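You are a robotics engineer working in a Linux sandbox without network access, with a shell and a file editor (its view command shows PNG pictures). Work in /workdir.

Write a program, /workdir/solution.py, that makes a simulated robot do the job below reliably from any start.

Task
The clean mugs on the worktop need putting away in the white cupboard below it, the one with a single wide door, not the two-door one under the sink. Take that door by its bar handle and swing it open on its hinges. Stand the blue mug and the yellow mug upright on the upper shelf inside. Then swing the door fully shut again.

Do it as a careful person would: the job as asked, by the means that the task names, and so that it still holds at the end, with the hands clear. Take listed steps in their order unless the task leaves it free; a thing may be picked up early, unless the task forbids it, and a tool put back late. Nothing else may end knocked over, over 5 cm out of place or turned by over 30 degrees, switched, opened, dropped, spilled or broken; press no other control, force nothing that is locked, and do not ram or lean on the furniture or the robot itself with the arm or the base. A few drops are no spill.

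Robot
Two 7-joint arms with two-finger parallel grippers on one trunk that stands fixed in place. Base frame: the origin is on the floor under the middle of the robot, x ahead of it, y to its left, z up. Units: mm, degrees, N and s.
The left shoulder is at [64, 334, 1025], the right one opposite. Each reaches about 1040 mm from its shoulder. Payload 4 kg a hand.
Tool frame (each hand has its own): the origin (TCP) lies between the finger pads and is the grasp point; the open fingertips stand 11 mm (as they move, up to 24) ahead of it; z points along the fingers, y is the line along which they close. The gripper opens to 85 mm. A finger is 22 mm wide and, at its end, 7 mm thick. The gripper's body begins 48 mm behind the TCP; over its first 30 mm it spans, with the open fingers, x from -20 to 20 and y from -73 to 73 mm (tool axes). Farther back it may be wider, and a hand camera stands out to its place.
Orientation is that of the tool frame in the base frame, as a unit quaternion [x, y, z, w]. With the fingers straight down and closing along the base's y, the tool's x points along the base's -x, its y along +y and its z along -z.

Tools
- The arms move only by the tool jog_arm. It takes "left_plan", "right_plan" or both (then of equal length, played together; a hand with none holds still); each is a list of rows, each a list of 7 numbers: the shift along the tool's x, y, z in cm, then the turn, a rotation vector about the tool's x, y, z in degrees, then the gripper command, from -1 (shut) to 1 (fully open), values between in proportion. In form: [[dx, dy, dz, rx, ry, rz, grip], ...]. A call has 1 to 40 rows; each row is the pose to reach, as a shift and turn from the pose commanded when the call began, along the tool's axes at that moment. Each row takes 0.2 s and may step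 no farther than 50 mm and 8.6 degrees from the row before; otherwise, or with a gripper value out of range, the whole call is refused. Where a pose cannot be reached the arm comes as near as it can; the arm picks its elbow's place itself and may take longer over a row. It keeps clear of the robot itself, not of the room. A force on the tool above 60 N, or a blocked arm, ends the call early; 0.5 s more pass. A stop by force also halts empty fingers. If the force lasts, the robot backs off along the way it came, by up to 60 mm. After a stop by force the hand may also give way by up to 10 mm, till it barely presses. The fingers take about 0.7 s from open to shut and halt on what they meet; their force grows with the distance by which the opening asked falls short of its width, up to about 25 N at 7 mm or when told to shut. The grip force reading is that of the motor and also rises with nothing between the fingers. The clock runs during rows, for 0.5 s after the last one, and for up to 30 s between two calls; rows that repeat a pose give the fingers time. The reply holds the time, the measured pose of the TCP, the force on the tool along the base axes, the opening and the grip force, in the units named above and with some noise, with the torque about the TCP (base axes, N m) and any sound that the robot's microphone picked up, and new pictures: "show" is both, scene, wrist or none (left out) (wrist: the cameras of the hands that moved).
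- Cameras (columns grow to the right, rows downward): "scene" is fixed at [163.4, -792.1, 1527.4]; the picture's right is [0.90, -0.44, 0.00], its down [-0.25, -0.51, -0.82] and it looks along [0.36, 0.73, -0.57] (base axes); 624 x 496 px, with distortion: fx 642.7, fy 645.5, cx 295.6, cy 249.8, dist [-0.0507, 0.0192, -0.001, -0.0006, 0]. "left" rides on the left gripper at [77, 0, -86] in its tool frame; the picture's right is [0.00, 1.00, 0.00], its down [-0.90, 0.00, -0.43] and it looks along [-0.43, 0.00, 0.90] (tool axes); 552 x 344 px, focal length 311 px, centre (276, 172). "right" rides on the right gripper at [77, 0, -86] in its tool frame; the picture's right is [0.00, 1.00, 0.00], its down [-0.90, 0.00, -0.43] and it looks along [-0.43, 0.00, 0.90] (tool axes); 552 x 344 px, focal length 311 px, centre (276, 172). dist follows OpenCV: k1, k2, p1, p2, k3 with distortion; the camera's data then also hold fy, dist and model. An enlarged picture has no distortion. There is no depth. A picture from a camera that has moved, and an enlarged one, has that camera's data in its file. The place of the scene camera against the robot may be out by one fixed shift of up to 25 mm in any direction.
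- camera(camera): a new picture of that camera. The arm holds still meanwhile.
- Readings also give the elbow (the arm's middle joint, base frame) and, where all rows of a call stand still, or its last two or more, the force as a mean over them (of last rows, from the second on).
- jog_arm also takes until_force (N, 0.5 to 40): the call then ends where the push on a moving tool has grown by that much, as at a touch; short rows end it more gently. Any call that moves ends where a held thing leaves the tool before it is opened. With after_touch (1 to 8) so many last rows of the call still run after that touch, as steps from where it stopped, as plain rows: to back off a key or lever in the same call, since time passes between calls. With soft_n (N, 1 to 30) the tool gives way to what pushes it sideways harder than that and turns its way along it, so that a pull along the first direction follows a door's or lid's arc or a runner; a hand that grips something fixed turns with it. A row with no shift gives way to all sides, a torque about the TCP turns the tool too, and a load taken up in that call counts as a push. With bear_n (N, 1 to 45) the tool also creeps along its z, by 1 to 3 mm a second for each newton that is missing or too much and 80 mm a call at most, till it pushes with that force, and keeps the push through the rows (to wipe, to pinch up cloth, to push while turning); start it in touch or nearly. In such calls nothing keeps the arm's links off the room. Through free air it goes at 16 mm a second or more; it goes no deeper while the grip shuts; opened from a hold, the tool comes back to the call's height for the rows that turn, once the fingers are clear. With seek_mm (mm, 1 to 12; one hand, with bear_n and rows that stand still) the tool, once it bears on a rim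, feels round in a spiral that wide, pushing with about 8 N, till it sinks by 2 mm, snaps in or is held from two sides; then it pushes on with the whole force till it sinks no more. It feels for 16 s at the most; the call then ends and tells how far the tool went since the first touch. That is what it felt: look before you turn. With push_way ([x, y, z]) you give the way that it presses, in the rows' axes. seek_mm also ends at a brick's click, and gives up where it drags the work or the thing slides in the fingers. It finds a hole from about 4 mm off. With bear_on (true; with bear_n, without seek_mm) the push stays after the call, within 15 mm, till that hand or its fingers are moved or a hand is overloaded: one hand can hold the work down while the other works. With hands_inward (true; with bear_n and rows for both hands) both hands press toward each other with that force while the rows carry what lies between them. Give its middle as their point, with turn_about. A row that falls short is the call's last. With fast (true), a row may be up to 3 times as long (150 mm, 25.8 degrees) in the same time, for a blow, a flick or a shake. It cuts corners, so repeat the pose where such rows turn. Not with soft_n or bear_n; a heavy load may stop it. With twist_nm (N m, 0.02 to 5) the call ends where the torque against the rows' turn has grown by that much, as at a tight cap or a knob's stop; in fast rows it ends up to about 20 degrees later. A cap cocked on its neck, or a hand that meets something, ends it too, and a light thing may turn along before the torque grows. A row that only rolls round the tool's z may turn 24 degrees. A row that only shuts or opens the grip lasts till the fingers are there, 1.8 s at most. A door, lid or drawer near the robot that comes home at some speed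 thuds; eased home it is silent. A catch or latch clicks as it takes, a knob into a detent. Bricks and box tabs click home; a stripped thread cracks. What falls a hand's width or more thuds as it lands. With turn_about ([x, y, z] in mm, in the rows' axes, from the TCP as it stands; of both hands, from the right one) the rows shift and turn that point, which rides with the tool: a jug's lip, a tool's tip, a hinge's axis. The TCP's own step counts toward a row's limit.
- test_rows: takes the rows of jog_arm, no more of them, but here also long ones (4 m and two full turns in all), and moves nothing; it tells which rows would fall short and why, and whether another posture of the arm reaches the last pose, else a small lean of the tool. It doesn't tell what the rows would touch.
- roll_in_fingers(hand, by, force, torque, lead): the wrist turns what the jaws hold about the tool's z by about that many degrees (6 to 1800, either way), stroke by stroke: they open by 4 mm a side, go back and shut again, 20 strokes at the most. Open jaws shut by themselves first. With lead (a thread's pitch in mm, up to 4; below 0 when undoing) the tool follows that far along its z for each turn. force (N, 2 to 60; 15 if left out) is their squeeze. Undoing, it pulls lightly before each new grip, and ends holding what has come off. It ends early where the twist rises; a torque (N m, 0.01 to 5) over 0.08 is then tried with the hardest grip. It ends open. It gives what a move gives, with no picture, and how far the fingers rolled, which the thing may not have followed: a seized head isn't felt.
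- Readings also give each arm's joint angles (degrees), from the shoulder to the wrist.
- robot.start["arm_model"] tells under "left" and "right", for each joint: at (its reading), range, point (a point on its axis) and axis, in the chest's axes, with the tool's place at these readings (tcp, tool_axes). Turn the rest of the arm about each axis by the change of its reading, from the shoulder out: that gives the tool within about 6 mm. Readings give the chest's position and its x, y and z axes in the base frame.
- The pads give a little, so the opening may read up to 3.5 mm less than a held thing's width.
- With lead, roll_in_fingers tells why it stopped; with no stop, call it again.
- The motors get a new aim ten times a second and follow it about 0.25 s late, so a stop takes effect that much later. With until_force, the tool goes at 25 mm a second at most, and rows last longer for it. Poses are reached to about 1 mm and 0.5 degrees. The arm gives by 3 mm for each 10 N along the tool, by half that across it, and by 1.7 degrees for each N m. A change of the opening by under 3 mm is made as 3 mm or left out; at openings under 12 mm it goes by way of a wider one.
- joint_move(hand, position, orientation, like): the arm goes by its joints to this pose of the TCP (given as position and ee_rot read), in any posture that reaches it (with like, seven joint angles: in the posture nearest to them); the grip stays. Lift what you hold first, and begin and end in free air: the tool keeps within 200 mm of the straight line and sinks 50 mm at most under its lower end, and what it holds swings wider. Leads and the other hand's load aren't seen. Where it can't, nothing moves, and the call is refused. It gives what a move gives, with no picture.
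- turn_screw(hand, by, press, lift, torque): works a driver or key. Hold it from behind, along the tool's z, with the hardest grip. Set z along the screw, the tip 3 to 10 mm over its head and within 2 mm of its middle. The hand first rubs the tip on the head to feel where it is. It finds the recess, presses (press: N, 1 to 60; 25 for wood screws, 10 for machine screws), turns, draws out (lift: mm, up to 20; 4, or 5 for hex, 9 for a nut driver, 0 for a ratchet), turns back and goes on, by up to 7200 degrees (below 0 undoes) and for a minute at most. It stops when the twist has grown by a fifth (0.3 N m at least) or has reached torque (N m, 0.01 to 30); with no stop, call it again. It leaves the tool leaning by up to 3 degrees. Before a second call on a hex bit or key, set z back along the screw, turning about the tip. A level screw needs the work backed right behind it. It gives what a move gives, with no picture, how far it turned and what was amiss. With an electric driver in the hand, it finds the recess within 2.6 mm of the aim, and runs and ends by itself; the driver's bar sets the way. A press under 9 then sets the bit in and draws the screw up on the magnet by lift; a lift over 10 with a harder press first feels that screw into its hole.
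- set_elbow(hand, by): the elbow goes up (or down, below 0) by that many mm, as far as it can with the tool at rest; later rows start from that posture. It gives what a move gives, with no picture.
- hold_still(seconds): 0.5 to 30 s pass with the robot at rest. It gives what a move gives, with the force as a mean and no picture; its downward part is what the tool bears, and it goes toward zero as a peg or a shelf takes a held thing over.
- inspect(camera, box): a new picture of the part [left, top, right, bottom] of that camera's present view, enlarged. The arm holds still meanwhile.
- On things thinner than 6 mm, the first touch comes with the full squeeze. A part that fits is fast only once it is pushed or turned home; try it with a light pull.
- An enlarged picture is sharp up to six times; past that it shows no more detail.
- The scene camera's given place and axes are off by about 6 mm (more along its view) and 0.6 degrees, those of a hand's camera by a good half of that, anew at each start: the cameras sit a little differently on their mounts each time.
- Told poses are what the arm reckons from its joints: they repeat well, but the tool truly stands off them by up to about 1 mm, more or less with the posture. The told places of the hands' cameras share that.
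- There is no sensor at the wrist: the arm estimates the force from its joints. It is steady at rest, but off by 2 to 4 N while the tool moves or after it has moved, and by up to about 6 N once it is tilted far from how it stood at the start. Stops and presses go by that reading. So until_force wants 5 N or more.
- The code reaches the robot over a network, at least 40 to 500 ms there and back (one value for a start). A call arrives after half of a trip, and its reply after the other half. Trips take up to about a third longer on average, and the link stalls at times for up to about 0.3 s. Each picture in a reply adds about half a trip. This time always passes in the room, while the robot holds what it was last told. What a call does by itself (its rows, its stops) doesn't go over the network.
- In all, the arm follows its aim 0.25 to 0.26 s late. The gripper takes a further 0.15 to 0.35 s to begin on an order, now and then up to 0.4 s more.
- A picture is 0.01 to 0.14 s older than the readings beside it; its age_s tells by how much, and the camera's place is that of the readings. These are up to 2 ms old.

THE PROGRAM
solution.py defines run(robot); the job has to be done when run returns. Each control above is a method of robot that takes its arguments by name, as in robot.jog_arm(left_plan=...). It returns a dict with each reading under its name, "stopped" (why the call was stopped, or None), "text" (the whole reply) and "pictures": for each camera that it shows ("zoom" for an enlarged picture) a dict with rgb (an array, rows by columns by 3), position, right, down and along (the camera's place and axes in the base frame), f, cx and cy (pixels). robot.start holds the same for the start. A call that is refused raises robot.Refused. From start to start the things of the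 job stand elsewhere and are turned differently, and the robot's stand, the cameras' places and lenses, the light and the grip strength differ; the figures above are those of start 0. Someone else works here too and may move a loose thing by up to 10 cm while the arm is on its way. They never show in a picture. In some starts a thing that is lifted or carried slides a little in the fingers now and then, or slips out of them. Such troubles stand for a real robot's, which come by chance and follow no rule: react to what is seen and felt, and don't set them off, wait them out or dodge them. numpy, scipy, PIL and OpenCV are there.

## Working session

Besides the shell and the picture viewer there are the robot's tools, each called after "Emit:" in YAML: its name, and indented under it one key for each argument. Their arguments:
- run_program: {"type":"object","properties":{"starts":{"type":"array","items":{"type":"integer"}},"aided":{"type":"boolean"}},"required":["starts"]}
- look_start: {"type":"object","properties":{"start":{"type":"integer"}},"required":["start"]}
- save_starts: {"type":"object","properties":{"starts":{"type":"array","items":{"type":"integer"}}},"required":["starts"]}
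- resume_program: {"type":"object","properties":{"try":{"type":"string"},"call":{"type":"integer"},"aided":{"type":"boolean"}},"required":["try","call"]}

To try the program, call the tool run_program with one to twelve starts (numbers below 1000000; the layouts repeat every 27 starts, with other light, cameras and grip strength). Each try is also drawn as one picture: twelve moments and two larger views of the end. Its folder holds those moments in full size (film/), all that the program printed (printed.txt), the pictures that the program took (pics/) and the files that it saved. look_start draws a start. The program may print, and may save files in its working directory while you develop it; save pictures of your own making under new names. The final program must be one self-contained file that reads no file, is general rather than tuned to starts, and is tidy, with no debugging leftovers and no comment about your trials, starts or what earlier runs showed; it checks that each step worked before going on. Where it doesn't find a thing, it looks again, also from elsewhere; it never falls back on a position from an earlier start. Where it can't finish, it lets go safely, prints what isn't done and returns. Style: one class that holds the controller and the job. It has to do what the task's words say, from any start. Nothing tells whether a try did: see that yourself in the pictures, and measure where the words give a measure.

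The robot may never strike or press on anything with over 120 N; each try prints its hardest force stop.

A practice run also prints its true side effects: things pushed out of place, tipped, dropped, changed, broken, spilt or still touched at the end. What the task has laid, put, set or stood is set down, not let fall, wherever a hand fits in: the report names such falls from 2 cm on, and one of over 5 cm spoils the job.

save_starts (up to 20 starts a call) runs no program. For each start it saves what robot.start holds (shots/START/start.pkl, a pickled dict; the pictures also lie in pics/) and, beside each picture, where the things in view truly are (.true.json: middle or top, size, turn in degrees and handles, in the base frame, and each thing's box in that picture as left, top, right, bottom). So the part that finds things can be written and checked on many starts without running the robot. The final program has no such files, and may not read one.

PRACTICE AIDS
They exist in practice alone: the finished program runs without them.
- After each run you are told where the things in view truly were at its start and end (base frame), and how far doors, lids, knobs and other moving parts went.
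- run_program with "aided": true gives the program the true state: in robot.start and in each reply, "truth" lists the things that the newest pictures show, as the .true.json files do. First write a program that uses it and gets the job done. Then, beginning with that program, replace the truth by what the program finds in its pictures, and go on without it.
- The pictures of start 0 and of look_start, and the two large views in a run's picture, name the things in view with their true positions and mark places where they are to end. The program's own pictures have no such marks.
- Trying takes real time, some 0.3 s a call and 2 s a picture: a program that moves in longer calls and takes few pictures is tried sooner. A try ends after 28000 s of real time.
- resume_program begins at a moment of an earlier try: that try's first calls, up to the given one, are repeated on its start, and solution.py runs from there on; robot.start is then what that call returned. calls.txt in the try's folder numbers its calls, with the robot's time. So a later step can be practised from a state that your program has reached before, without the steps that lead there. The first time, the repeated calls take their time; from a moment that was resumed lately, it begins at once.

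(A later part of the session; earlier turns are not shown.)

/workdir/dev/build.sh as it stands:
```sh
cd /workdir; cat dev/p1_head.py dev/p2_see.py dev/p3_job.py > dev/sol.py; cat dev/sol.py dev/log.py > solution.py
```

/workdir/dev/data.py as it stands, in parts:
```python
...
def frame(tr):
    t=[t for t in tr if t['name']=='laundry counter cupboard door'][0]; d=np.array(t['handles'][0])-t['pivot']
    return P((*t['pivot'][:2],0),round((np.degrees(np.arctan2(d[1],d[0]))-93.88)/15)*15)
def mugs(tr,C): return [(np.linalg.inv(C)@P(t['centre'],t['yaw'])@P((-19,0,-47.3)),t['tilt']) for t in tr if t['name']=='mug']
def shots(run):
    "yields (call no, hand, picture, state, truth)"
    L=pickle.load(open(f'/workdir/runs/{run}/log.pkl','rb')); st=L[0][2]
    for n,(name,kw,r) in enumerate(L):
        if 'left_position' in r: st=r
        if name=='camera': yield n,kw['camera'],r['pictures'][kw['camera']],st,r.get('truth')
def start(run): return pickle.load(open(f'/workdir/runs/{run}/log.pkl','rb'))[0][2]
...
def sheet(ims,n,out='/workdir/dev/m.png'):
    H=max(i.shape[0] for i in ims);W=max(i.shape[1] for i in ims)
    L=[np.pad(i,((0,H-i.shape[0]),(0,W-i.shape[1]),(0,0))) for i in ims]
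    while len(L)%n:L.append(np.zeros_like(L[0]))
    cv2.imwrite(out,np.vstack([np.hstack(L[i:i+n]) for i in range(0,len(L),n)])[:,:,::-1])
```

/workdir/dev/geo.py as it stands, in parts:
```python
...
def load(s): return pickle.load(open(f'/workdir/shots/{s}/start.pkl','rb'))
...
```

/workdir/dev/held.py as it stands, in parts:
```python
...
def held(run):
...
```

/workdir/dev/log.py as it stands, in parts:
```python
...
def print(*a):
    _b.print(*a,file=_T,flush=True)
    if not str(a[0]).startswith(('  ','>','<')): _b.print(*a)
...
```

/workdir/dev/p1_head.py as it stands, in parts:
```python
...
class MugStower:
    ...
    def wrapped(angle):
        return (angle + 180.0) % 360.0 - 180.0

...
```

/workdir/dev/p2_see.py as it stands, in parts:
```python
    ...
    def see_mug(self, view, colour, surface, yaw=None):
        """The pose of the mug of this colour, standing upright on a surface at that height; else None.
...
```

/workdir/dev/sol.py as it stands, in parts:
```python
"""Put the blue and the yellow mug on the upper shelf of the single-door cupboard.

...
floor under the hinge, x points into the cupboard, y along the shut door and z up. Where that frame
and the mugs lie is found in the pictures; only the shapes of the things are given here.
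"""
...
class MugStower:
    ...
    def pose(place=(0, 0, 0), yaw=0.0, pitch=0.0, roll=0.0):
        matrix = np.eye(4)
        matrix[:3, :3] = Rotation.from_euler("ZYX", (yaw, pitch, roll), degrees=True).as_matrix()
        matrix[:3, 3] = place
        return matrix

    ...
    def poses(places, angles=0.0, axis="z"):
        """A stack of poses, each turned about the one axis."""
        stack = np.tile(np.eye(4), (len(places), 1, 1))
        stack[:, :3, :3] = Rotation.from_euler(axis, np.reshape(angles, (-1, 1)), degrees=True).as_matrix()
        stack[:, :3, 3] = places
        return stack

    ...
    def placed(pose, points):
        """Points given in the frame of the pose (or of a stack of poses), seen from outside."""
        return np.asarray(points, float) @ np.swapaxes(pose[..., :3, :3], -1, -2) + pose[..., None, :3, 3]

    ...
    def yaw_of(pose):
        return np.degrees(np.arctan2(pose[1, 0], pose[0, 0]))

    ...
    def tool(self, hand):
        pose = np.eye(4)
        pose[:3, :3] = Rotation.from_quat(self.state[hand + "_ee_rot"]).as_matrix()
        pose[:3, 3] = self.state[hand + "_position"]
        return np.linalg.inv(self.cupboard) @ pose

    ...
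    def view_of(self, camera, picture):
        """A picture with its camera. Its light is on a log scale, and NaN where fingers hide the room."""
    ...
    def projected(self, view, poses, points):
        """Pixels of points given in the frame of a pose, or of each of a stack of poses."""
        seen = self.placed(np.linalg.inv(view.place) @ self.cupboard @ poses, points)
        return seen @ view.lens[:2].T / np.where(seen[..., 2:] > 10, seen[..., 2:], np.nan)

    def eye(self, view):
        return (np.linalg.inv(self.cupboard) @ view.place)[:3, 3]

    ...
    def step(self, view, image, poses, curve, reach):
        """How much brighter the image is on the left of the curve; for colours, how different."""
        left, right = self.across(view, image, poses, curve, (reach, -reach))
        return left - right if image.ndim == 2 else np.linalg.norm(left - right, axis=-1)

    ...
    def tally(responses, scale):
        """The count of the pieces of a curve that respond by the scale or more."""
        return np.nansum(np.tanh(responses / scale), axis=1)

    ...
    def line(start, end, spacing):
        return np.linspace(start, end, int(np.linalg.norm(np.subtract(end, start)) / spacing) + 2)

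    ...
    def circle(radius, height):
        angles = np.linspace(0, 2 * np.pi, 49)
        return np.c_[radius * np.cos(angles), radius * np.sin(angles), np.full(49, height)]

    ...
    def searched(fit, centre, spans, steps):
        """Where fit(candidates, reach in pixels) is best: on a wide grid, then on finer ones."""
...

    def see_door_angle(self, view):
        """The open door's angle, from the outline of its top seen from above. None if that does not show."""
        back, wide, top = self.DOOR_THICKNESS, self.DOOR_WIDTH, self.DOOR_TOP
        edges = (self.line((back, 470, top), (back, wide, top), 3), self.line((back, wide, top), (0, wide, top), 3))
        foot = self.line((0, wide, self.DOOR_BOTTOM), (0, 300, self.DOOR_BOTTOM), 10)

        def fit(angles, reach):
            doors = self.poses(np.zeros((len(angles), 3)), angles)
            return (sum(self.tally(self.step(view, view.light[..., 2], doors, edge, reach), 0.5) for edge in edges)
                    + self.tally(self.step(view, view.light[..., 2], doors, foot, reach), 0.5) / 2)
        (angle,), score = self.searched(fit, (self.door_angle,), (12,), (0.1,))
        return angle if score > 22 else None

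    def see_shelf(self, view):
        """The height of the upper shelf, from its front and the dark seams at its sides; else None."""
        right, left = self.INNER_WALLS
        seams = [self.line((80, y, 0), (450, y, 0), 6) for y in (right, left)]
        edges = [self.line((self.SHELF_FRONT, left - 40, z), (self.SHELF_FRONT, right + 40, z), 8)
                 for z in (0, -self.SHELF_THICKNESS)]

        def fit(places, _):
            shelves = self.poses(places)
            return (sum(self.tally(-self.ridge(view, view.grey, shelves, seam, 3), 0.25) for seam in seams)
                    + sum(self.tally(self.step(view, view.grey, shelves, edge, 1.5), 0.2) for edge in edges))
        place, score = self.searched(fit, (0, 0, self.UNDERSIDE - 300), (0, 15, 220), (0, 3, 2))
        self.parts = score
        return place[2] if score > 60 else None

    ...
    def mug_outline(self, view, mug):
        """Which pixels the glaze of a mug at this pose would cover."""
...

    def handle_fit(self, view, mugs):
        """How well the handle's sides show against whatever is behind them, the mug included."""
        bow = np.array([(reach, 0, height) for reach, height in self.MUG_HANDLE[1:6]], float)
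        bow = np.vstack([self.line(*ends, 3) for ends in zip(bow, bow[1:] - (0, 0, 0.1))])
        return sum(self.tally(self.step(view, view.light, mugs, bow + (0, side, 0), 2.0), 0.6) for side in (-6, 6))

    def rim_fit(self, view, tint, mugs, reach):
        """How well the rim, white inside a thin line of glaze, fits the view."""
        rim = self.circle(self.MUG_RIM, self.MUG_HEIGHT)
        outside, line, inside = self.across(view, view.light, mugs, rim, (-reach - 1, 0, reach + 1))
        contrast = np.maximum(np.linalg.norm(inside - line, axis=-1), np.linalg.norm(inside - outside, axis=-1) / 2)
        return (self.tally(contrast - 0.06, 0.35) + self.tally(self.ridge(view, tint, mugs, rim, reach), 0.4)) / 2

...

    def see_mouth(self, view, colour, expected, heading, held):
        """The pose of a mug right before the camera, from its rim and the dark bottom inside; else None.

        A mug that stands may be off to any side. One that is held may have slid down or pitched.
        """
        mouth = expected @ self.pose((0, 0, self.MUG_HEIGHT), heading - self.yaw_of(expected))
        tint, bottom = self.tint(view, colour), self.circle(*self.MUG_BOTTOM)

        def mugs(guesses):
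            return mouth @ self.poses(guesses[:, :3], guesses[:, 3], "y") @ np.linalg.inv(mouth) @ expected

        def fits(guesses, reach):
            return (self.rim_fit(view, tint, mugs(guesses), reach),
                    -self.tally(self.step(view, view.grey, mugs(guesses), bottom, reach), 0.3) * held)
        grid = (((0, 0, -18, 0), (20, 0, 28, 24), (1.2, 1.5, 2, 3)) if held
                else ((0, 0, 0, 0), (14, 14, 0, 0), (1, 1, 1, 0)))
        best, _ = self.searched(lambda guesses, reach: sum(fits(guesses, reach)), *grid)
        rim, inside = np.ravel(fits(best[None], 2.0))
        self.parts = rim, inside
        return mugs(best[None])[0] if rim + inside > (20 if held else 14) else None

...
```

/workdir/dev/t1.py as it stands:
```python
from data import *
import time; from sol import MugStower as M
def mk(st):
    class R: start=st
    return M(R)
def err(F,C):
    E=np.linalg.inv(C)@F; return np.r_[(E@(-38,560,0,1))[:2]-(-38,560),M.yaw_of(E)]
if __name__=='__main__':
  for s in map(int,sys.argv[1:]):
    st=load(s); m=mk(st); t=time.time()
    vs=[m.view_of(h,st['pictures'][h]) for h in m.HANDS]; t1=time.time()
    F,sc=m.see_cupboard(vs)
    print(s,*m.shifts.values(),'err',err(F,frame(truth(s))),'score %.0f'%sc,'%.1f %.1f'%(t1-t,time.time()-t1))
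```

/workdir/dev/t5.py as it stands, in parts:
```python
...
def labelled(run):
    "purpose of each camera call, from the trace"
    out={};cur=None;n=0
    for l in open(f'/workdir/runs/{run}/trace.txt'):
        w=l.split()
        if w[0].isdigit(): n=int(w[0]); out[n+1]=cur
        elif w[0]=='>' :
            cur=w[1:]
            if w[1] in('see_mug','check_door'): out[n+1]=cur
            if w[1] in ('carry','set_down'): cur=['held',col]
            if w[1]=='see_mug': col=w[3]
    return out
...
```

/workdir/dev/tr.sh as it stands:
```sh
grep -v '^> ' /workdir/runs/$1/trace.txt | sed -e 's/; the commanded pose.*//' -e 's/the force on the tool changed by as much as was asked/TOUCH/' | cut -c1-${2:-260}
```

```bash
cd /workdir/dev; python held.py 009_start14 009_start16 009_start6 009_start11 | cut -c5-
```

```text
start14 42 w 76.8 centre-tcp [ 15.2  14.2 -15.8] yaw 51 tilt 0 hand tilt 30
start14 44 w 76.8 centre-tcp [ 15.   13.8 -16.2] yaw 51 tilt 0 hand tilt 29
start14 46 w 77.2 centre-tcp [ 13.7  14.8 -26.3] yaw 52 tilt 1 hand tilt 29
start14 48 w 77.2 centre-tcp [ 13.1  13.3 -29.2] yaw 51 tilt 0 hand tilt 29
start14 50 w 77.2 centre-tcp [ 14.9  14.5 -27.7] yaw 52 tilt 1 hand tilt 27
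start14 52 w 77.2 centre-tcp [ 13.9  13.5 -28.2] yaw 52 tilt 0 hand tilt 27
start14 67 w 77.2 centre-tcp [ 19.4   8.6 -15.9] yaw 28 tilt 0 hand tilt 30
start14 69 w 78.5 centre-tcp [ 30.6   6.4 -49.5] yaw 22 tilt 0 hand tilt 29
start14 72 w 78.5 centre-tcp [ 30.6   5.3 -49.6] yaw 22 tilt 1 hand tilt 28
start14 87 w 77.5 centre-tcp [ 20.5   6.7 -15.4] yaw 22 tilt 0 hand tilt 30
start14 89 w 78.8 centre-tcp [ 28.8   5.4 -47.8] yaw 20 tilt 2 hand tilt 29
start16 50 w 78.0 centre-tcp [ 19.6   6.9 -14.2] yaw 19 tilt 0 hand tilt 30
start16 52 w 79.5 centre-tcp [ 20.3  10.7 -48.4] yaw 34 tilt 0 hand tilt 30
start16 55 w 79.5 centre-tcp [ 19.6  10.1 -48.3] yaw 34 tilt 0 hand tilt 29
start16 70 w 78.5 centre-tcp [ 17.9   9.8 -13.9] yaw 33 tilt 0 hand tilt 30
start16 72 w 78.5 centre-tcp [ 18.7  10.8 -14.4] yaw 33 tilt 1 hand tilt 30
start16 74 w 78.5 centre-tcp [ 18.6  10.1 -14.2] yaw 34 tilt 1 hand tilt 29
start16 76 w 78.0 centre-tcp [ 17.8   8.8 -15. ] yaw 31 tilt 0 hand tilt 30
start16 78 w 77.5 centre-tcp [ 18.6   7.7 -15.8] yaw 29 tilt 0 hand tilt 30
start16 80 w 76.8 centre-tcp [ 19.6   7.7 -16.1] yaw 26 tilt 1 hand tilt 29
start16 82 w 76.8 centre-tcp [ 19.    7.7 -16. ] yaw 26 tilt 0 hand tilt 25
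start16 97 w 77.2 centre-tcp [-14.2   0.3 -25.9] yaw 180 tilt 0 hand tilt 40
start16 99 w 77.2 centre-tcp [-13.9  -0.  -32.1] yaw -180 tilt 2 hand tilt 40
start16 101 w 77.2 centre-tcp [-15.5   0.3 -31.6] yaw -179 tilt 1 hand tilt 42
start16 103 w 77.5 centre-tcp [-13.9  -0.1 -40.8] yaw 180 tilt 5 hand tilt 43
start16 105 w 77.5 centre-tcp [-17.1  -0.  -39.7] yaw -179 tilt 1 hand tilt 47
start16 107 w 77.5 centre-tcp [-18.   -0.5 -43.3] yaw -179 tilt 0 hand tilt 48
start16 109 w 77.5 centre-tcp [-17.9   0.3 -39.5] yaw 180 tilt 0 hand tilt 48
start6 45 w 77.9 centre-tcp [ 20.3   0.1 -45.6] yaw -0 tilt 1 hand tilt 30
start6 47 w 77.9 centre-tcp [ 19.5  -0.1 -45.4] yaw -0 tilt 1 hand tilt 29
start6 62 w 76.8 centre-tcp [ 20.8  -0.1 -15.8] yaw -0 tilt 0 hand tilt 30
start6 64 w 76.8 centre-tcp [ 20.7  -0.5 -16.2] yaw -0 tilt 0 hand tilt 30
start6 66 w 76.8 centre-tcp [ 21.2  -0.1 -16. ] yaw -0 tilt 0 hand tilt 30
start6 68 w 76.8 centre-tcp [ 20.9  -0.4 -16.4] yaw 0 tilt 0 hand tilt 30
start6 70 w 76.8 centre-tcp [ 18.6  -0.9 -23.9] yaw -0 tilt 1 hand tilt 30
start6 72 w 76.8 centre-tcp [ 18.4  -0.5 -22.1] yaw -0 tilt 0 hand tilt 29
start6 74 w 76.8 centre-tcp [ 19.8  -0.6 -21.6] yaw -0 tilt 1 hand tilt 27
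start6 89 w 77.5 centre-tcp [-16.6  -1.5 -23.1] yaw -177 tilt 0 hand tilt 40
start6 91 w 77.5 centre-tcp [-16.6  -1.9 -24.4] yaw -177 tilt 0 hand tilt 39
start6 93 w 77.5 centre-tcp [-15.6  -0.5 -24.2] yaw -177 tilt 0 hand tilt 40
start6 95 w 77.5 centre-tcp [-17.   -1.6 -24.5] yaw -177 tilt 0 hand tilt 40
start6 97 w 77.5 centre-tcp [-16.5  -2.1 -24.7] yaw -177 tilt 1 hand tilt 39
start6 99 w 77.5 centre-tcp [-17.3  -1.2 -23.8] yaw -177 tilt 0 hand tilt 39
start11 59 w 78.0 centre-tcp [ 20.6   4.1 -12. ] yaw 19 tilt 0 hand tilt 31
start11 61 w 78.0 centre-tcp [ 20.1   5.1 -14.9] yaw 20 tilt 3 hand tilt 33
start11 63 w 78.0 centre-tcp [ 20.3   6.3 -14.5] yaw 20 tilt 1 hand tilt 31
start11 65 w 78.0 centre-tcp [ 20.5   5.6 -13.4] yaw 19 tilt 0 hand tilt 31
start11 67 w 78.0 centre-tcp [ 20.8   6.7 -14. ] yaw 20 tilt 0 hand tilt 31
start11 69 w 78.0 centre-tcp [ 20.5   5.7 -13.9] yaw 20 tilt 0 hand tilt 30
start11 71 w 78.0 centre-tcp [ 20.8   6.1 -14. ] yaw 19 tilt 0 hand tilt 30
start11 86 w 78.3 centre-tcp [-14.1   0.4 -27.8] yaw -175 tilt 0 hand tilt 40
start11 88 w 78.3 centre-tcp [-14.    0.  -27.9] yaw -174 tilt 0 hand tilt 40
start11 90 w 78.3 centre-tcp [-15.    0.2 -28.4] yaw -175 tilt 0 hand tilt 40
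start11 92 w 78.3 centre-tcp [-16.1   0.2 -27.2] yaw -174 tilt 0 hand tilt 41
start11 94 w 78.3 centre-tcp [-16.6   0.9 -26.9] yaw -174 tilt 0 hand tilt 40
start11 96 w 78.3 centre-tcp [-17.5   0.5 -28. ] yaw -175 tilt 1 hand tilt 41
start11 98 w 78.3 centre-tcp [-16.5   1.6 -27.9] yaw -175 tilt 0 hand tilt 40
```

View /workdir/runs/009_start16/film.png

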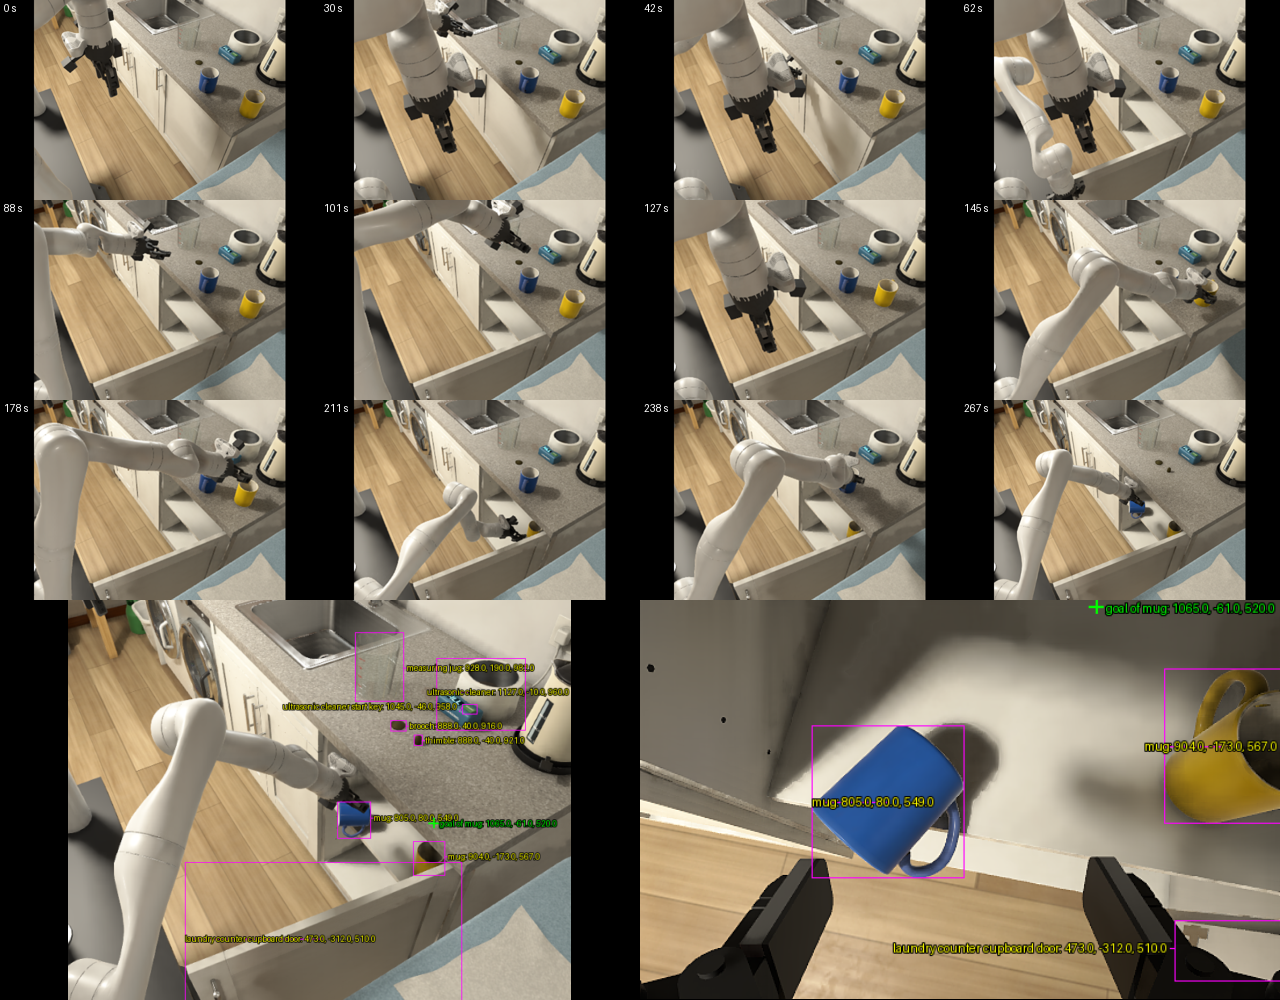

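```bash
cd /workdir/dev; cat > fe.py <<'EOF'
from data import *
from sol import MugStower as M
for run in sys.argv[1:]:
    L=pickle.load(open(f'/workdir/runs/{run}/log.pkl','rb')); C=frame(L[0][2]['truth']); out=[]; last=None
    for name,kw,r in L[1:]:
        F=r['cupboard']
        if last is None or abs(F-last).max()>1e-6:
            E=np.linalg.inv(C)@F; out.append((E[0,3],E[1,3],M.yaw_of(E),*((E@(-38,560,0,1))[:2]-(-38,560)))); last=F
    o=np.array(out); print(run[4:],'coarse',o[0,:3],'fine',o[1,:3],'bar',o[1,3:],'swung',o[min(len(o)-1,8),:3])
EOF
python fe.py $(ls ../runs | grep ^009); sh tr.sh 009_start11 | grep -E "see_mug|next_plan|suits" | head -20 | cut -c1-200
cat > t15.py <<'EOF'
from t1 import *
def calls(run,key):
    "camera calls made just before a traced function, with the controller set up as it then was"
    L=pickle.load(open(f'/workdir/runs/{run}/log.pkl','rb')); st=L[0][2]; m=mk(st); [m.view_of(h,st['pictures'][h]) for h in m.HANDS]
    want={};n=0;k=0
    lines=[l.split() for l in open(f'/workdir/runs/{run}/trace.txt')]
    for i,w in enumerate(lines):
        if w[0].isdigit(): n=int(w[0])
        elif w[0]=='>' and w[1]==key:
            c=n+1 if L[n+1][0]=='camera' else n-1
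            want.setdefault(c,[]).append((w[2:],lines[i+1]))
    for n,(name,kw,r) in enumerate(L):
        if 'left_position' in r: m.state=r
        if name=='camera':
            m.cupboard=r['cupboard']; h=kw['camera']
            if n in want or len(m.pad_pictures[h])<4: v=m.view_of(h,r['pictures'][h])
            if n in want: yield n,m,h,v,r.get('truth'),want[n]
def rgb(v): return np.nan_to_num(np.exp(v.light)-8,nan=255).clip(0,255).astype(np.uint8)
if __name__=='__main__':
    ims=[]
    for s in (6,8,16,10,12,7):
        for n,m,h,v,tr,w in list(calls(f'009_start{s}','see_door_angle'))[:0] or calls(f'009_start{s}','see_door_angle'):
            a=[t for t in tr if t['name']=='laundry counter cupboard door'][0]['now']
            im=rgb(v); D=m.pose(yaw=a)
            p=m.projected(v,D,[(18,y,868) for y in range(400,600,14)]+[(0,596,868),(9,596,868)]+[(0,y,152) for y in range(300,600,30)])
            for u,w_ in p: cv2.circle(im,(int(round(u)),int(round(w_))),1,(255,0,0),-1)
            cv2.putText(im,f'{s} {n}',(5,18),0,.6,(255,0,0),2); ims.append(im); break
    sheet(ims,3)
EOF
python t15.py
```

```text
start10 coarse [-1.3 -3.5  0.1] fine [ 2.  -0.5  0. ] bar [ 1.7 -0.5] swung [0.5 0.4 0. ]
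start11 coarse [ 2.2  1.4 -0. ] fine [-4.6 -3.9 -0.6] bar [ 0.9 -3.6] swung [-1.1 -6.4 -0.6]
start12 coarse [-0.2 -1.6  0.1] fine [ 0.5 -0.1  0.1] bar [-0.7 -0.2] swung [-0.4  0.6  0.1]
start14 coarse [ 4.  -1.   0.6] fine [3.6 0.4 0.2] bar [2.1 0.3] swung [1.  2.8 0.2]
start16 coarse [-11.   -3.9   0. ] fine [9.2 3.  0.6] bar [3.8 2.6] swung [2.5 7.7 0.6]
start17 coarse [-2.9 -1.1 -0.1] fine [-5.1 -0.4 -0.2] bar [-3.  -0.3] swung [-0.8 -4.6 -0.2]
start6 coarse [-1.2 -1.2  0.2] fine [0.9 0.  0.2] bar [-0.7 -0.1] swung [0.1 1.  0.2]
start7 coarse [-2.6 -2.6  0.9] fine [-3.7 -1.4 -0.4] bar [ 0.6 -1.1] swung [-0.4 -3.4 -0.4]
start8 coarse [ 1.  -3.6  0.2] fine [-2.8 -1.  -0.2] bar [-0.7 -0.8] swung [-0.5 -3.4 -0.2]
start9 coarse [-0.8 -2.8  0.5] fine [ 0.6 -0.1  0. ] bar [ 0.3 -0.1] swung [-0.2  0.5  0. ]
< see_mug [ 44.   40.9 910. ] yaw -160.0 lean 0.0 [0.79 30]
< see_mug [ 80.2 180.  910. ] yaw -24.0 lean 0.0 [0.84 41]
< next_plan hand=left colour=blue bearing=(0, 40) posture=[ 43.8  52.6  -1.   36.6  60.8  89.4 -88.8] room=24.8 cost=1.8 merit=18.2 heading=0.0 opening=85.0 gcost=0.0 goal=[125. 170. 522.] lift=940.0 
< see_mug [ 46.2  40.7 910. ] yaw -158.0 lean 0.0 [0.92 20]
< see_mug [125.1 143.2 910. ] yaw 22.0 lean 0.0 [0.90 43]
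< still_suits False  
< next_plan hand=left colour=blue bearing=(0, -40) posture=[  30.4   34.4   -6.    72.  -112.4  -48.3   94.6] room=17.4 cost=8.7 merit=8.7 heading=-30.0 opening=85.0 gcost=5.4 goal=[125. 170. 522.] li
< see_mug [ 46.  41. 910.] yaw -160.0 lean 0.0 [0.88 28]
< see_mug [143.8 128.4 910. ] yaw 4.0 lean 0.0 [0.91 43]
< still_suits False  
< next_plan hand=left colour=blue bearing=(0, -40) posture=[  21.9   31.7   -8.5   77.1 -112.   -33.8  101.9] room=19.1 cost=6.8 merit=12.3 heading=-40.0 opening=85.0 gcost=3.0 goal=[125. 245. 522.] l
< see_mug [ 46.9  41.5 910. ] yaw -162.0 lean 0.0 [0.88 24]
< see_mug [143.6 128.2 910. ] yaw -26.0 lean 0.0 [0.92 43]
< still_suits False  
< next_plan hand=left colour=blue bearing=(0, 40) posture=[ 17.4  29.9 -10.3  80.2  67.5  27.  -73.9] room=23.7 cost=4.0 merit=16.0 heading=-45.0 opening=85.0 gcost=0.0 goal=[125. 245. 522.] lift=940.
< see_mug [ 47.3  41.8 910. ] yaw -162.0 lean 0.0 [0.87 25]
< see_mug [143.7 128.3 910. ] yaw -26.0 lean 0.0 [0.92 41]
< still_suits True  
< see_mug [119.5 245.2 522.5] yaw 8.0 lean 0.0 [0.83 43]
< next_plan hand=right colour=yellow bearing=(0, 40) posture=[  5.4  48.6   0.6  36.7 -40.9  63.6  57.6] room=20.0 cost=12.1 merit=7.9 heading=10.0 opening=85.0 gcost=9.8 goal=[125. 395. 522.] lift=94
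```

View /workdir/dev/m.png

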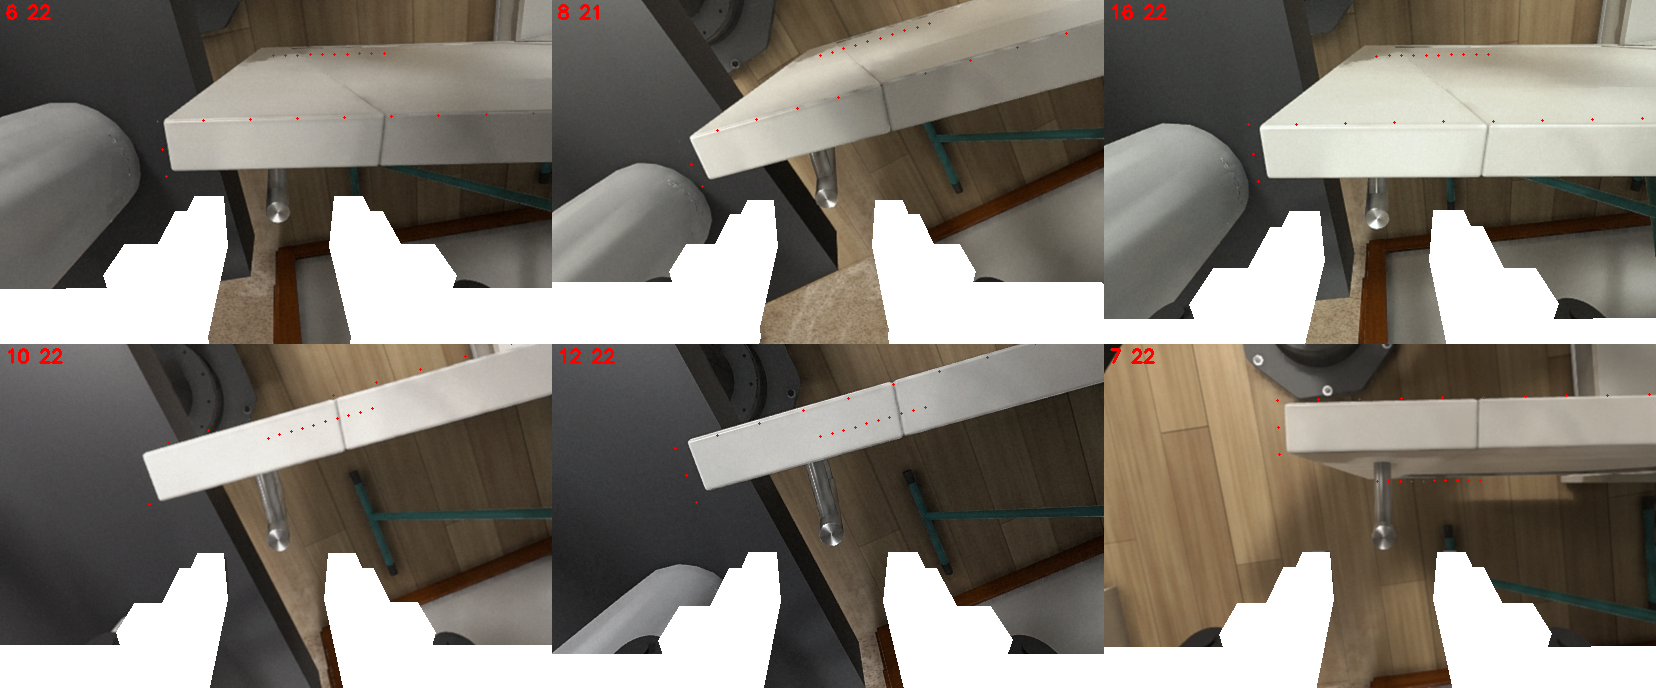

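```bash
cd /workdir/dev; cat > t16.py <<'EOF'
from t15 import *
ims=[]
for run in sys.argv[1:]:
  C=frame(start(run)['truth'])
  for n,m,h,v,tr,ws in calls(run,'see_mug'):
    ms=mugs(tr,C)
    for a,res in ws:
        if res[2]=='None': continue
        t=' '.join(res[2:]).replace('[',' ').replace(']',' ').split(); g=np.array(t[:3],float); y=float(t[4])
        g=(np.linalg.inv(C)@m.cupboard@np.r_[g,1])[:3]
        q=min(ms,key=lambda q:np.linalg.norm(q[0][:3,3]-g))[0]; e=np.r_[g-q[:3,3],m.wrapped(y-m.yaw_of(q))]
        if not (abs(e)<(8,8,8,10)).all():
            print(run,n,a,'true',q[:3,3],round(m.yaw_of(q)),'err',e,t[-2:]); im=rgb(v); cv2.putText(im,f'{run[9:]} {n}',(5,18),0,.6,(255,0,0),2); ims.append(im)
if ims: sheet(ims[:9],3)
EOF
python t16.py $(ls ../runs | grep ^009); python - <<'EOF'
from data import *
C=frame(start('009_start11')['truth'])
for n,h,p,s,tr in shots('009_start11'):
    if 25<n<60: print(n,s['time'],[(q[:2,3],round(np.degrees(np.arctan2(q[1,0],q[0,0])))) for q,_ in mugs(tr,C)])
EOF
```

```text
009_start11 36 ['blue'] true [126.5 134.9 910.7] -26 err [-0.2  0.6 -0.7 48. ] ['0.90', '43']
009_start11 41 ['blue'] true [143.4 122.2 909.7] -26 err [ 1.3 -1.7  0.3 30. ] ['0.91', '43']
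27 85.6 [(array([ 80.4, 173.5]), -25), (array([47.3, 32.8]), -164)]
31 92.8 [(array([ 80.4, 173.5]), -25), (array([47.3, 32.8]), -164)]
36 110.1 [(array([126.5, 134.9]), -26), (array([47.3, 32.8]), -164)]
41 132.6 [(array([143.4, 122.2]), -26), (array([47.3, 32.8]), -164)]
47 158.6 [(array([143.4, 122.2]), -26), (array([47.3, 32.8]), -164)]
52 180.0 [(array([143.4, 122.2]), -26), (array([47.3, 32.8]), -164)]
54 183.6 [(array([143.4, 122.2]), -26), (array([47.3, 32.8]), -164)]
56 186.9 [(array([144.1, 121.5]), -26), (array([47.3, 32.8]), -164)]
59 190.3 [(array([143.4, 119.3]), -26), (array([47.3, 32.8]), -164)]
```

View /workdir/dev/m.png

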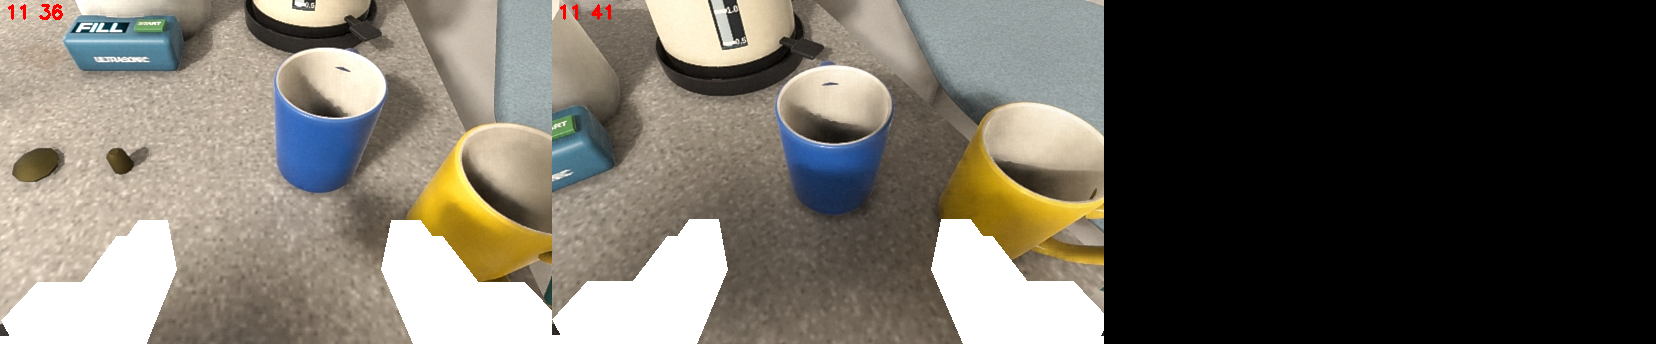

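```bash
cd /workdir/dev; python - <<'EOF'
s=open('p2_see.py').read()
a=s.index('    def handle_fit'); b=s.index('    def rim_fit')
s=s[:a]+'''    def handle_fit(self, view, mugs):
        """How well the handle's sides show, where the mug itself does not hide them."""
        bow = np.array([(reach, 0, height) for reach, height in self.MUG_HANDLE[1:6]], float)
        bow = np.vstack([self.line(*ends, 3) for ends in zip(bow, bow[1:] - (0, 0, 0.1))])
        sights = self.placed(np.linalg.inv(mugs), [self.eye(view)]) - bow[1:]
        sights *= (self.MUG_HEIGHT - bow[1:, 2:]) / sights[..., 2:]
        passing = np.min([np.linalg.norm((bow[1:] + share * sights)[..., :2], axis=-1)
                          for share in np.linspace(0, 1, 8)], axis=0)
        return sum(self.tally(self.step(view, view.light, mugs, bow + (0, side, 0), 2.0)
                              * (passing > self.MUG_RADIUS + 3), 0.6) for side in (-6, 6))

'''+s[b:]
a=s.index('    def see_door_angle'); b=s.index('    def see_shelf')
s=s[:a]+'''    def see_door_angle(self, view):
        """The open door's angle, from the outline of its top seen from above. None if that does not show."""
        back, wide, top = self.DOOR_THICKNESS, self.DOOR_WIDTH - 2, self.DOOR_TOP
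        corners = ((back, 480, top), (back, wide, top), (0, wide, top), (0, 480, top))
        edges = [self.line(*ends, 3) for ends in zip(corners, corners[1:])]

        def fit(guesses, reach):
            doors = self.poses(0 * guesses, guesses[:, 2]) @ self.poses(guesses * (0, 1, 0))
            return sum(self.tally(self.step(view, view.light[..., 2], doors, edge, reach), 0.5) for edge in edges)
        (_, _, angle), score = self.searched(fit, (0, 0, self.door_angle), (0, 8, 12), (0, 1, 0.1))
        self.parts = score
        return angle if score > 25 else None

'''+s[b:]
a=s.index('    def see_mouth')
s=s[:a]+'''    def see_mouth(self, view, colour, expected):
        """The pose of a mug that stands right before the camera, from its rim; else None."""
        tint = self.tint(view, colour)
        shift, score = self.searched(lambda shifts, reach: self.rim_fit(view, tint, self.poses(shifts) @ expected, reach),
                                     (0, 0, 0), (14, 14, 0), (1, 1, 0))
        self.parts = score
        return self.pose(shift) @ expected if score > 13 else None

    def see_slide(self, view, colour, mouth):
        """How far a held mug has slid down, from its rim and the dark bottom inside; else None.

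        mouth is where the middle of its rim would be had it not, with x along the hand's heading.
        """
        tint, bottom = self.tint(view, colour), self.circle(*self.MUG_BOTTOM)

        def fit(guesses, reach):
            mugs = mouth @ self.poses(guesses[:, :3], guesses[:, 3], "y") @ self.pose((0, 0, -self.MUG_HEIGHT))
            return (self.rim_fit(view, tint, mugs, reach)
                    - WB * self.tally(self.step(view, view.grey, mugs, bottom, reach), 0.3))
        (ahead, _, up, pitch), score = self.searched(fit, (0, 0, -19, 0), (18, 2, 25, 15), (1.2, 2, 2, 5))
        self.parts = ahead, up, pitch, score
        return -up if score > 10 else None
'''
open('p2_see.py','w').write(s)
EOF
sh build.sh; cat > t17.py <<'EOF'
from t15 import *
import sol,time
def heldset():
    out=[]
    for run in RUNS+[r for r in sorted(os.listdir('/workdir/runs')) if r>'009']:
        L=pickle.load(open(f'/workdir/runs/{run}/log.pkl','rb')); st=L[0][2]
        if 'truth' not in st: continue
        m=mk(st); [m.view_of(h,st['pictures'][h]) for h in m.HANDS]; C=m.cupboard=frame(st['truth']); grip=None
        for n,h,p,s,tr in shots(run):
            m.state=s; tool=m.tool(h); ms=mugs(tr,C); w=s[h+'_grip_width']
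            if len(m.pad_pictures[h])<4: m.view_of(h,p)
            if not ms: continue
            q,t=min(ms,key=lambda q:np.linalg.norm(q[0][:3,3]+(0,0,70)-tool[:3,3])); d=np.linalg.norm(q[:3,3]+(0,0,70)-tool[:3,3])
            hd=np.degrees(np.arctan2(tool[1,2],tool[0,2])); tilt=-np.degrees(np.arcsin(tool[2,2]))
            if w>84 and d<50:
                grip=np.linalg.inv(tool)@m.pose(q[:3,3]+(0,0,95),hd); grip[1,3]=0; c0=np.linalg.inv(tool)@q@(19,0,47.3,1); t0=tilt
                v=m.view_of(h,p); col=max(m.COLOURS,key=lambda c:np.sum(m.tint(v,c)[150:,150:400]>1.5))
            elif 70<w<84 and d<80 and grip is not None and abs(tilt-t0)<25:
                mouth=tool@grip; c=(np.linalg.inv(mouth)@(q@(19,0,47.3,1)-tool@c0))[:3]
                out.append((run,n,col,m.view_of(h,p),C,mouth,c,t))
    return out
if __name__=='__main__':
    if 'new' in sys.argv: pickle.dump(heldset(),open('/tmp/held.pkl','wb'))
    D=pickle.load(open('/tmp/held.pkl','rb')); m=mk(load(0))
    D=[d for i,d in enumerate(D) if d[6][2]<-8 or i%4==0]
    for wb in map(float,sys.argv[2:]):
        sol.WB=wb; R=[]; t0=time.time()
        for run,n,col,v,C,mouth,c,t in D:
            m.cupboard=C; g=m.see_slide(v,col,mouth); e=-m.parts[1]+c[2]; R.append((e,m.parts[3]))
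            if abs(e)>5: print(run[2:],n,col,'true',c,t,'fit',np.array(m.parts))
        R=np.array(R); print('WB',wb,len(R),R.mean(0),R.std(0),R.min(0),R.max(0),'%.1fs'%((time.time()-t0)/len(R)))
EOF
python t17.py new; (OMP_NUM_THREADS=1 python t17.py x 0 > /tmp/o1.txt & OMP_NUM_THREADS=1 python t17.py x 0.3 >/tmp/o2.txt; wait); cat /tmp/o1.txt /tmp/o2.txt;  python t16.py 009_start11
```

```text
7_start1 41 blue true [ 0.8 -0.7  1.1] 1 fit [12.  -5.2 18.1 22.9]
8_start0 73 yellow true [ 1.4  0.  -0.7] 0 fit [14.4 -7.  18.8 23.1]
8_start2 48 blue true [0.1 0.7 1.2] 0 fit [12.6 -4.  17.5 24.7]
8_start13 49 blue true [-0.1  0.   0. ] 0 fit [13.9 -6.8 21.2 25.1]
8_start13 57 blue true [ 0.8  0.1 -0.6] 1 fit [13.2 -7.2 20.6 25.5]
8_start13 81 yellow true [-0.1 -1.5  0.2] 0 fit [12.9 -6.2 21.2 22.2]
8_start15 41 blue true [-0.   0.2  0.1] 0 fit [12.1 -6.2 19.4 25.3]
9_start10 51 yellow true [ 0.3 -0.2  0.1] 1 fit [14.5 -7.8 19.4 21.7]
9_start11 92 yellow true [-1.4 -1.1  2.5] 0 fit [12.4 -3.2 20.6 22.9]
9_start12 72 yellow true [-0.2  0.2  0.3] 0 fit [13.3 -5.8 17.5 22.8]
9_start16 52 yellow true [  0.6   5.  -33.3] 0 fit [ 19.9 -41.2  18.1  24.2]
9_start16 99 blue true [ 1.6 -0.8 -5.6] 2 fit [ 12.9 -12.8  18.8  25.5]
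9_start16 103 blue true [  3.2  -0.8 -14.8] 5 fit [ 15.  -26.   21.2  25.3]
9_start16 105 blue true [  3.5  -0.6 -15. ] 1 fit [ 18.  -28.5  25.   24. ]
9_start16 107 blue true [  3.7  -1.2 -18.8] 0 fit [ 13.9 -28.   21.9  23.8]
9_start16 109 blue true [  2.8  -0.3 -15. ] 0 fit [ 14.4 -24.8  23.1  23.5]
9_start17 74 yellow true [ 12.5  -0.1 -29.5] 8 fit [ 15.9 -34.8   2.5  22.9]
9_start6 45 yellow true [ -0.2  -0.5 -29.3] 1 fit [ 17.1 -37.8  16.9  18.7]
9_start6 47 yellow true [ -1.2  -0.6 -29.2] 1 fit [ 14.8 -36.8  14.4  18.6]
9_start6 95 blue true [-0.3 -0.8  0.8] 0 fit [13.9 -6.2 18.8 25.7]
9_start7 74 yellow true [-0.1 -0.5  0.6] 1 fit [ 9.4 -4.5 15.  23. ]
9_start8 81 yellow true [-1.1 -0.3  0.5] 0 fit [12.7 -7.2 18.8 17.8]
9_start9 45 blue true [ -2.9  -6.2 -33.6] 10 fit [ 12.7 -41.5  13.8  22.1]
9_start9 47 blue true [ -2.7  -5.  -34.1] 10 fit [ 12.7 -41.2  13.8  24.3]
9_start9 49 blue true [ -3.1  -3.6 -36.5] 23 fit [ 11.2 -42.2  11.9  23.2]
9_start9 53 blue true [ -4.6  -3.4 -35.6] 15 fit [ 12.5 -43.5  13.1  20.9]
WB 0.0 89 [ 3.4 24.1] [3.1 4.1] [-1.5 12.1] [13.5 34.5] 0.4s
9_start17 76 yellow true [ 12.3  -0.2 -28.9] 1 fit [ 14.7 -37.   -5.   30.7]
9_start9 45 blue true [ -2.9  -6.2 -33.6] 10 fit [ 12.7 -41.5  13.8  22.5]
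9_start9 47 blue true [ -2.7  -5.  -34.1] 10 fit [ 13.3 -43.   12.5  23.9]
9_start9 49 blue true [ -3.1  -3.6 -36.5] 23 fit [ 11.2 -42.2  11.9  23.9]
WB 0.3 89 [ 1.  32.4] [2.  5.4] [-1.8 20.9] [ 8.9 43.3] 0.4s
009_start11 36 ['blue'] true [126.5 134.9 910.7] -26 err [-0.2  0.6 -0.7 48. ] ['0.90', '43']
009_start11 41 ['blue'] true [143.4 122.2 909.7] -26 err [ 1.3 -1.7  0.3 30. ] ['0.91', '43']
```

```bash
cd /workdir/dev; sed -i 's/- WB \* self.tally/- 0.3 * self.tally/; s/return -up if score > 10 else None/return -up if score > 15 else None/' p2_see.py; sh build.sh; cat > t18.py <<'EOF'
from t15 import *
R=[];ims=[]
for run in sys.argv[1:]:
  C=frame(start(run)['truth'])
  for n,m,h,v,tr,ws in calls(run,'see_door_angle'):
    a=[t for t in tr if t['name']=='laundry counter cupboard door'][0]['now']; m.door_angle=a-5; r=m.see_door_angle(v)
    b=(np.linalg.inv(m.cupboard)@C@m.pose(yaw=a)@(-38,560,0,1)); print(run[9:],'door err %.2f'%(r-(np.degrees(np.arctan2(b[1],b[0]))-93.88)) if r else None,round(m.parts),end='; ')
  print()
  for n,m,h,v,tr,ws in calls(run,'see_mug'):
    ms=mugs(tr,m.cupboard@np.linalg.inv(m.cupboard)@C); m.cupboard=C
    for a,res in ws:
        if res[2]=='None': continue
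        t=' '.join(res[2:]).replace('[',' ').replace(']',' ').split(); g=np.array(t[:3],float)
        q=min(ms,key=lambda q:np.linalg.norm(q[0][:3,3]-g))[0]; survey=m.tool(h)[2,3]>1150
        g=m.see_mug(v,a[0],round(q[2,3]),None if survey else m.yaw_of(q)+5)
        e=np.r_[g[:2,3]-q[:2,3],m.wrapped(m.yaw_of(g)-m.yaw_of(q))]; R.append(e)
        if not (abs(e)<(8,8,9)).all(): print(run,n,a,survey,'true',q[:3,3],round(m.yaw_of(q)),'err',e)
print(len(R),np.std(R,0))
EOF
(OMP_NUM_THREADS=1 python t18.py 009_start{6,7,8,9,10} > /tmp/o1.txt & OMP_NUM_THREADS=1 python t18.py 009_start{11,12,14,16,17} >/tmp/o2.txt; wait); cat /tmp/o1.txt /tmp/o2.txt
```

```text
6 door err -0.16 42; 6 door err -0.13 43; 6 door err -0.23 43; 6 door err -0.17 43; 
7 door err -0.05 40; 7 door err 0.00 41; 
8 door err -0.11 42; 8 door err -0.06 40; 8 door err -0.08 42; 8 door err -0.06 40; 
9 door err 0.06 47; 
10 door err 0.06 69; 10 door err 0.06 64; 
11 door err 0.14 38; 
12 door err -0.17 42; 12 door err -0.14 40; 
14 door err -0.09 58; 
009_start14 30 ['blue'] True true [153.2 225.1 909.7] 28 err [ 1.8  0.6 14. ]
16 door err -0.31 46; 16 door err -0.20 46; 
17 door err 0.17 31; 17 door err 0.08 37; 
35 [1.9 1.9 3.1]Traceback (most recent call last):
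  File "/workdir/dev/t18.py", line 16, in <module>
    e=np.r_[g[:2,3]-q[:2,3],m.wrapped(m.yaw_of(g)-m.yaw_of(q))]; R.append(e)
            ~^^^^^^
TypeError: 'NoneType' object is not subscriptable
```

```bash
cd /workdir/dev; sed -i 's/return angle if score > 25 else None/return angle if score > 22 else None/' p2_see.py; sh build.sh; sed -i 's/^        e=np.r_\[g\[:2,3\]/        if g is None: print(run,n,a,"NONE",m.overlap,m.rim,t[-2:]); continue\n&/' t18.py; (OMP_NUM_THREADS=1 python t18.py 009_start{6,7,8} > /tmp/o1.txt & OMP_NUM_THREADS=1 python t18.py 009_start{9,10} >/tmp/o2.txt; wait); cat /tmp/o1.txt /tmp/o2.txt | grep -v door; cat ../runs/009_*/trace.txt | grep "^< see_mug" | grep -v None | awk '{print $(NF-1),$NF}' | sort | head -12 | tr '\n' ' '; echo;  cat ../runs/009_*/trace.txt | grep "^< see_mug None" | awk '{print $(NF-1),$NF}' | sort | uniq -c | tr '\n' ' '
```

```text
21 [2.5 1.5 2.3]
009_start10 58 ['yellow'] NONE 0.5761093428196967 11.321585 ['0.55', '41']
8 [1.6 1.1 2.2]
[0.48 41] [0.55 41] [0.56 42] [0.59 40] [0.64 37] [0.66 34] [0.69 44] [0.73 34] [0.74 38] [0.76 29] [0.77 30] [0.77 34] 
      3 [0.00 0]       1 [0.82 7]       1 [0.85 15]       1 [0.89 15]       1 [0.91 9]       1 [0.92 0]       1 [0.93 1] 
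```

```bash
cd /workdir/dev; cat > t19.py <<'EOF'
from t15 import *
ims=[]
for run in sorted(os.listdir('../runs')):
  if not run.startswith(sys.argv[1]): continue
  for n,m,h,v,tr,ws in calls(run,'see_mug'):
    for a,res in ws:
        if res[2]=='None' or float(res[-2][1:])>float(sys.argv[2]): continue
        t=' '.join(res[2:]).replace('[',' ').replace(']',' ').split(); g=m.pose(np.array(t[:3],float),float(t[4]))
        im=rgb(v); T=m.tint(v,a[0]); im2=np.dstack([np.nan_to_num(T*80).clip(0,255).astype(np.uint8)]*3)
        cv2.drawContours(im,cv2.findContours(m.mug_outline(v,g),cv2.RETR_LIST,cv2.CHAIN_APPROX_NONE)[0],-1,(255,0,0),1)
        cv2.putText(im,f'{run[9:]} {n} {t[-2:]}',(5,18),0,.6,(255,0,0),2); ims+=[im,im2]
sheet([cv2.resize(i,None,fx=.75,fy=.75,interpolation=cv2.INTER_AREA) for i in ims[:12]],4)
EOF
python t19.py 009 0.67
```

```text
(no output)
```

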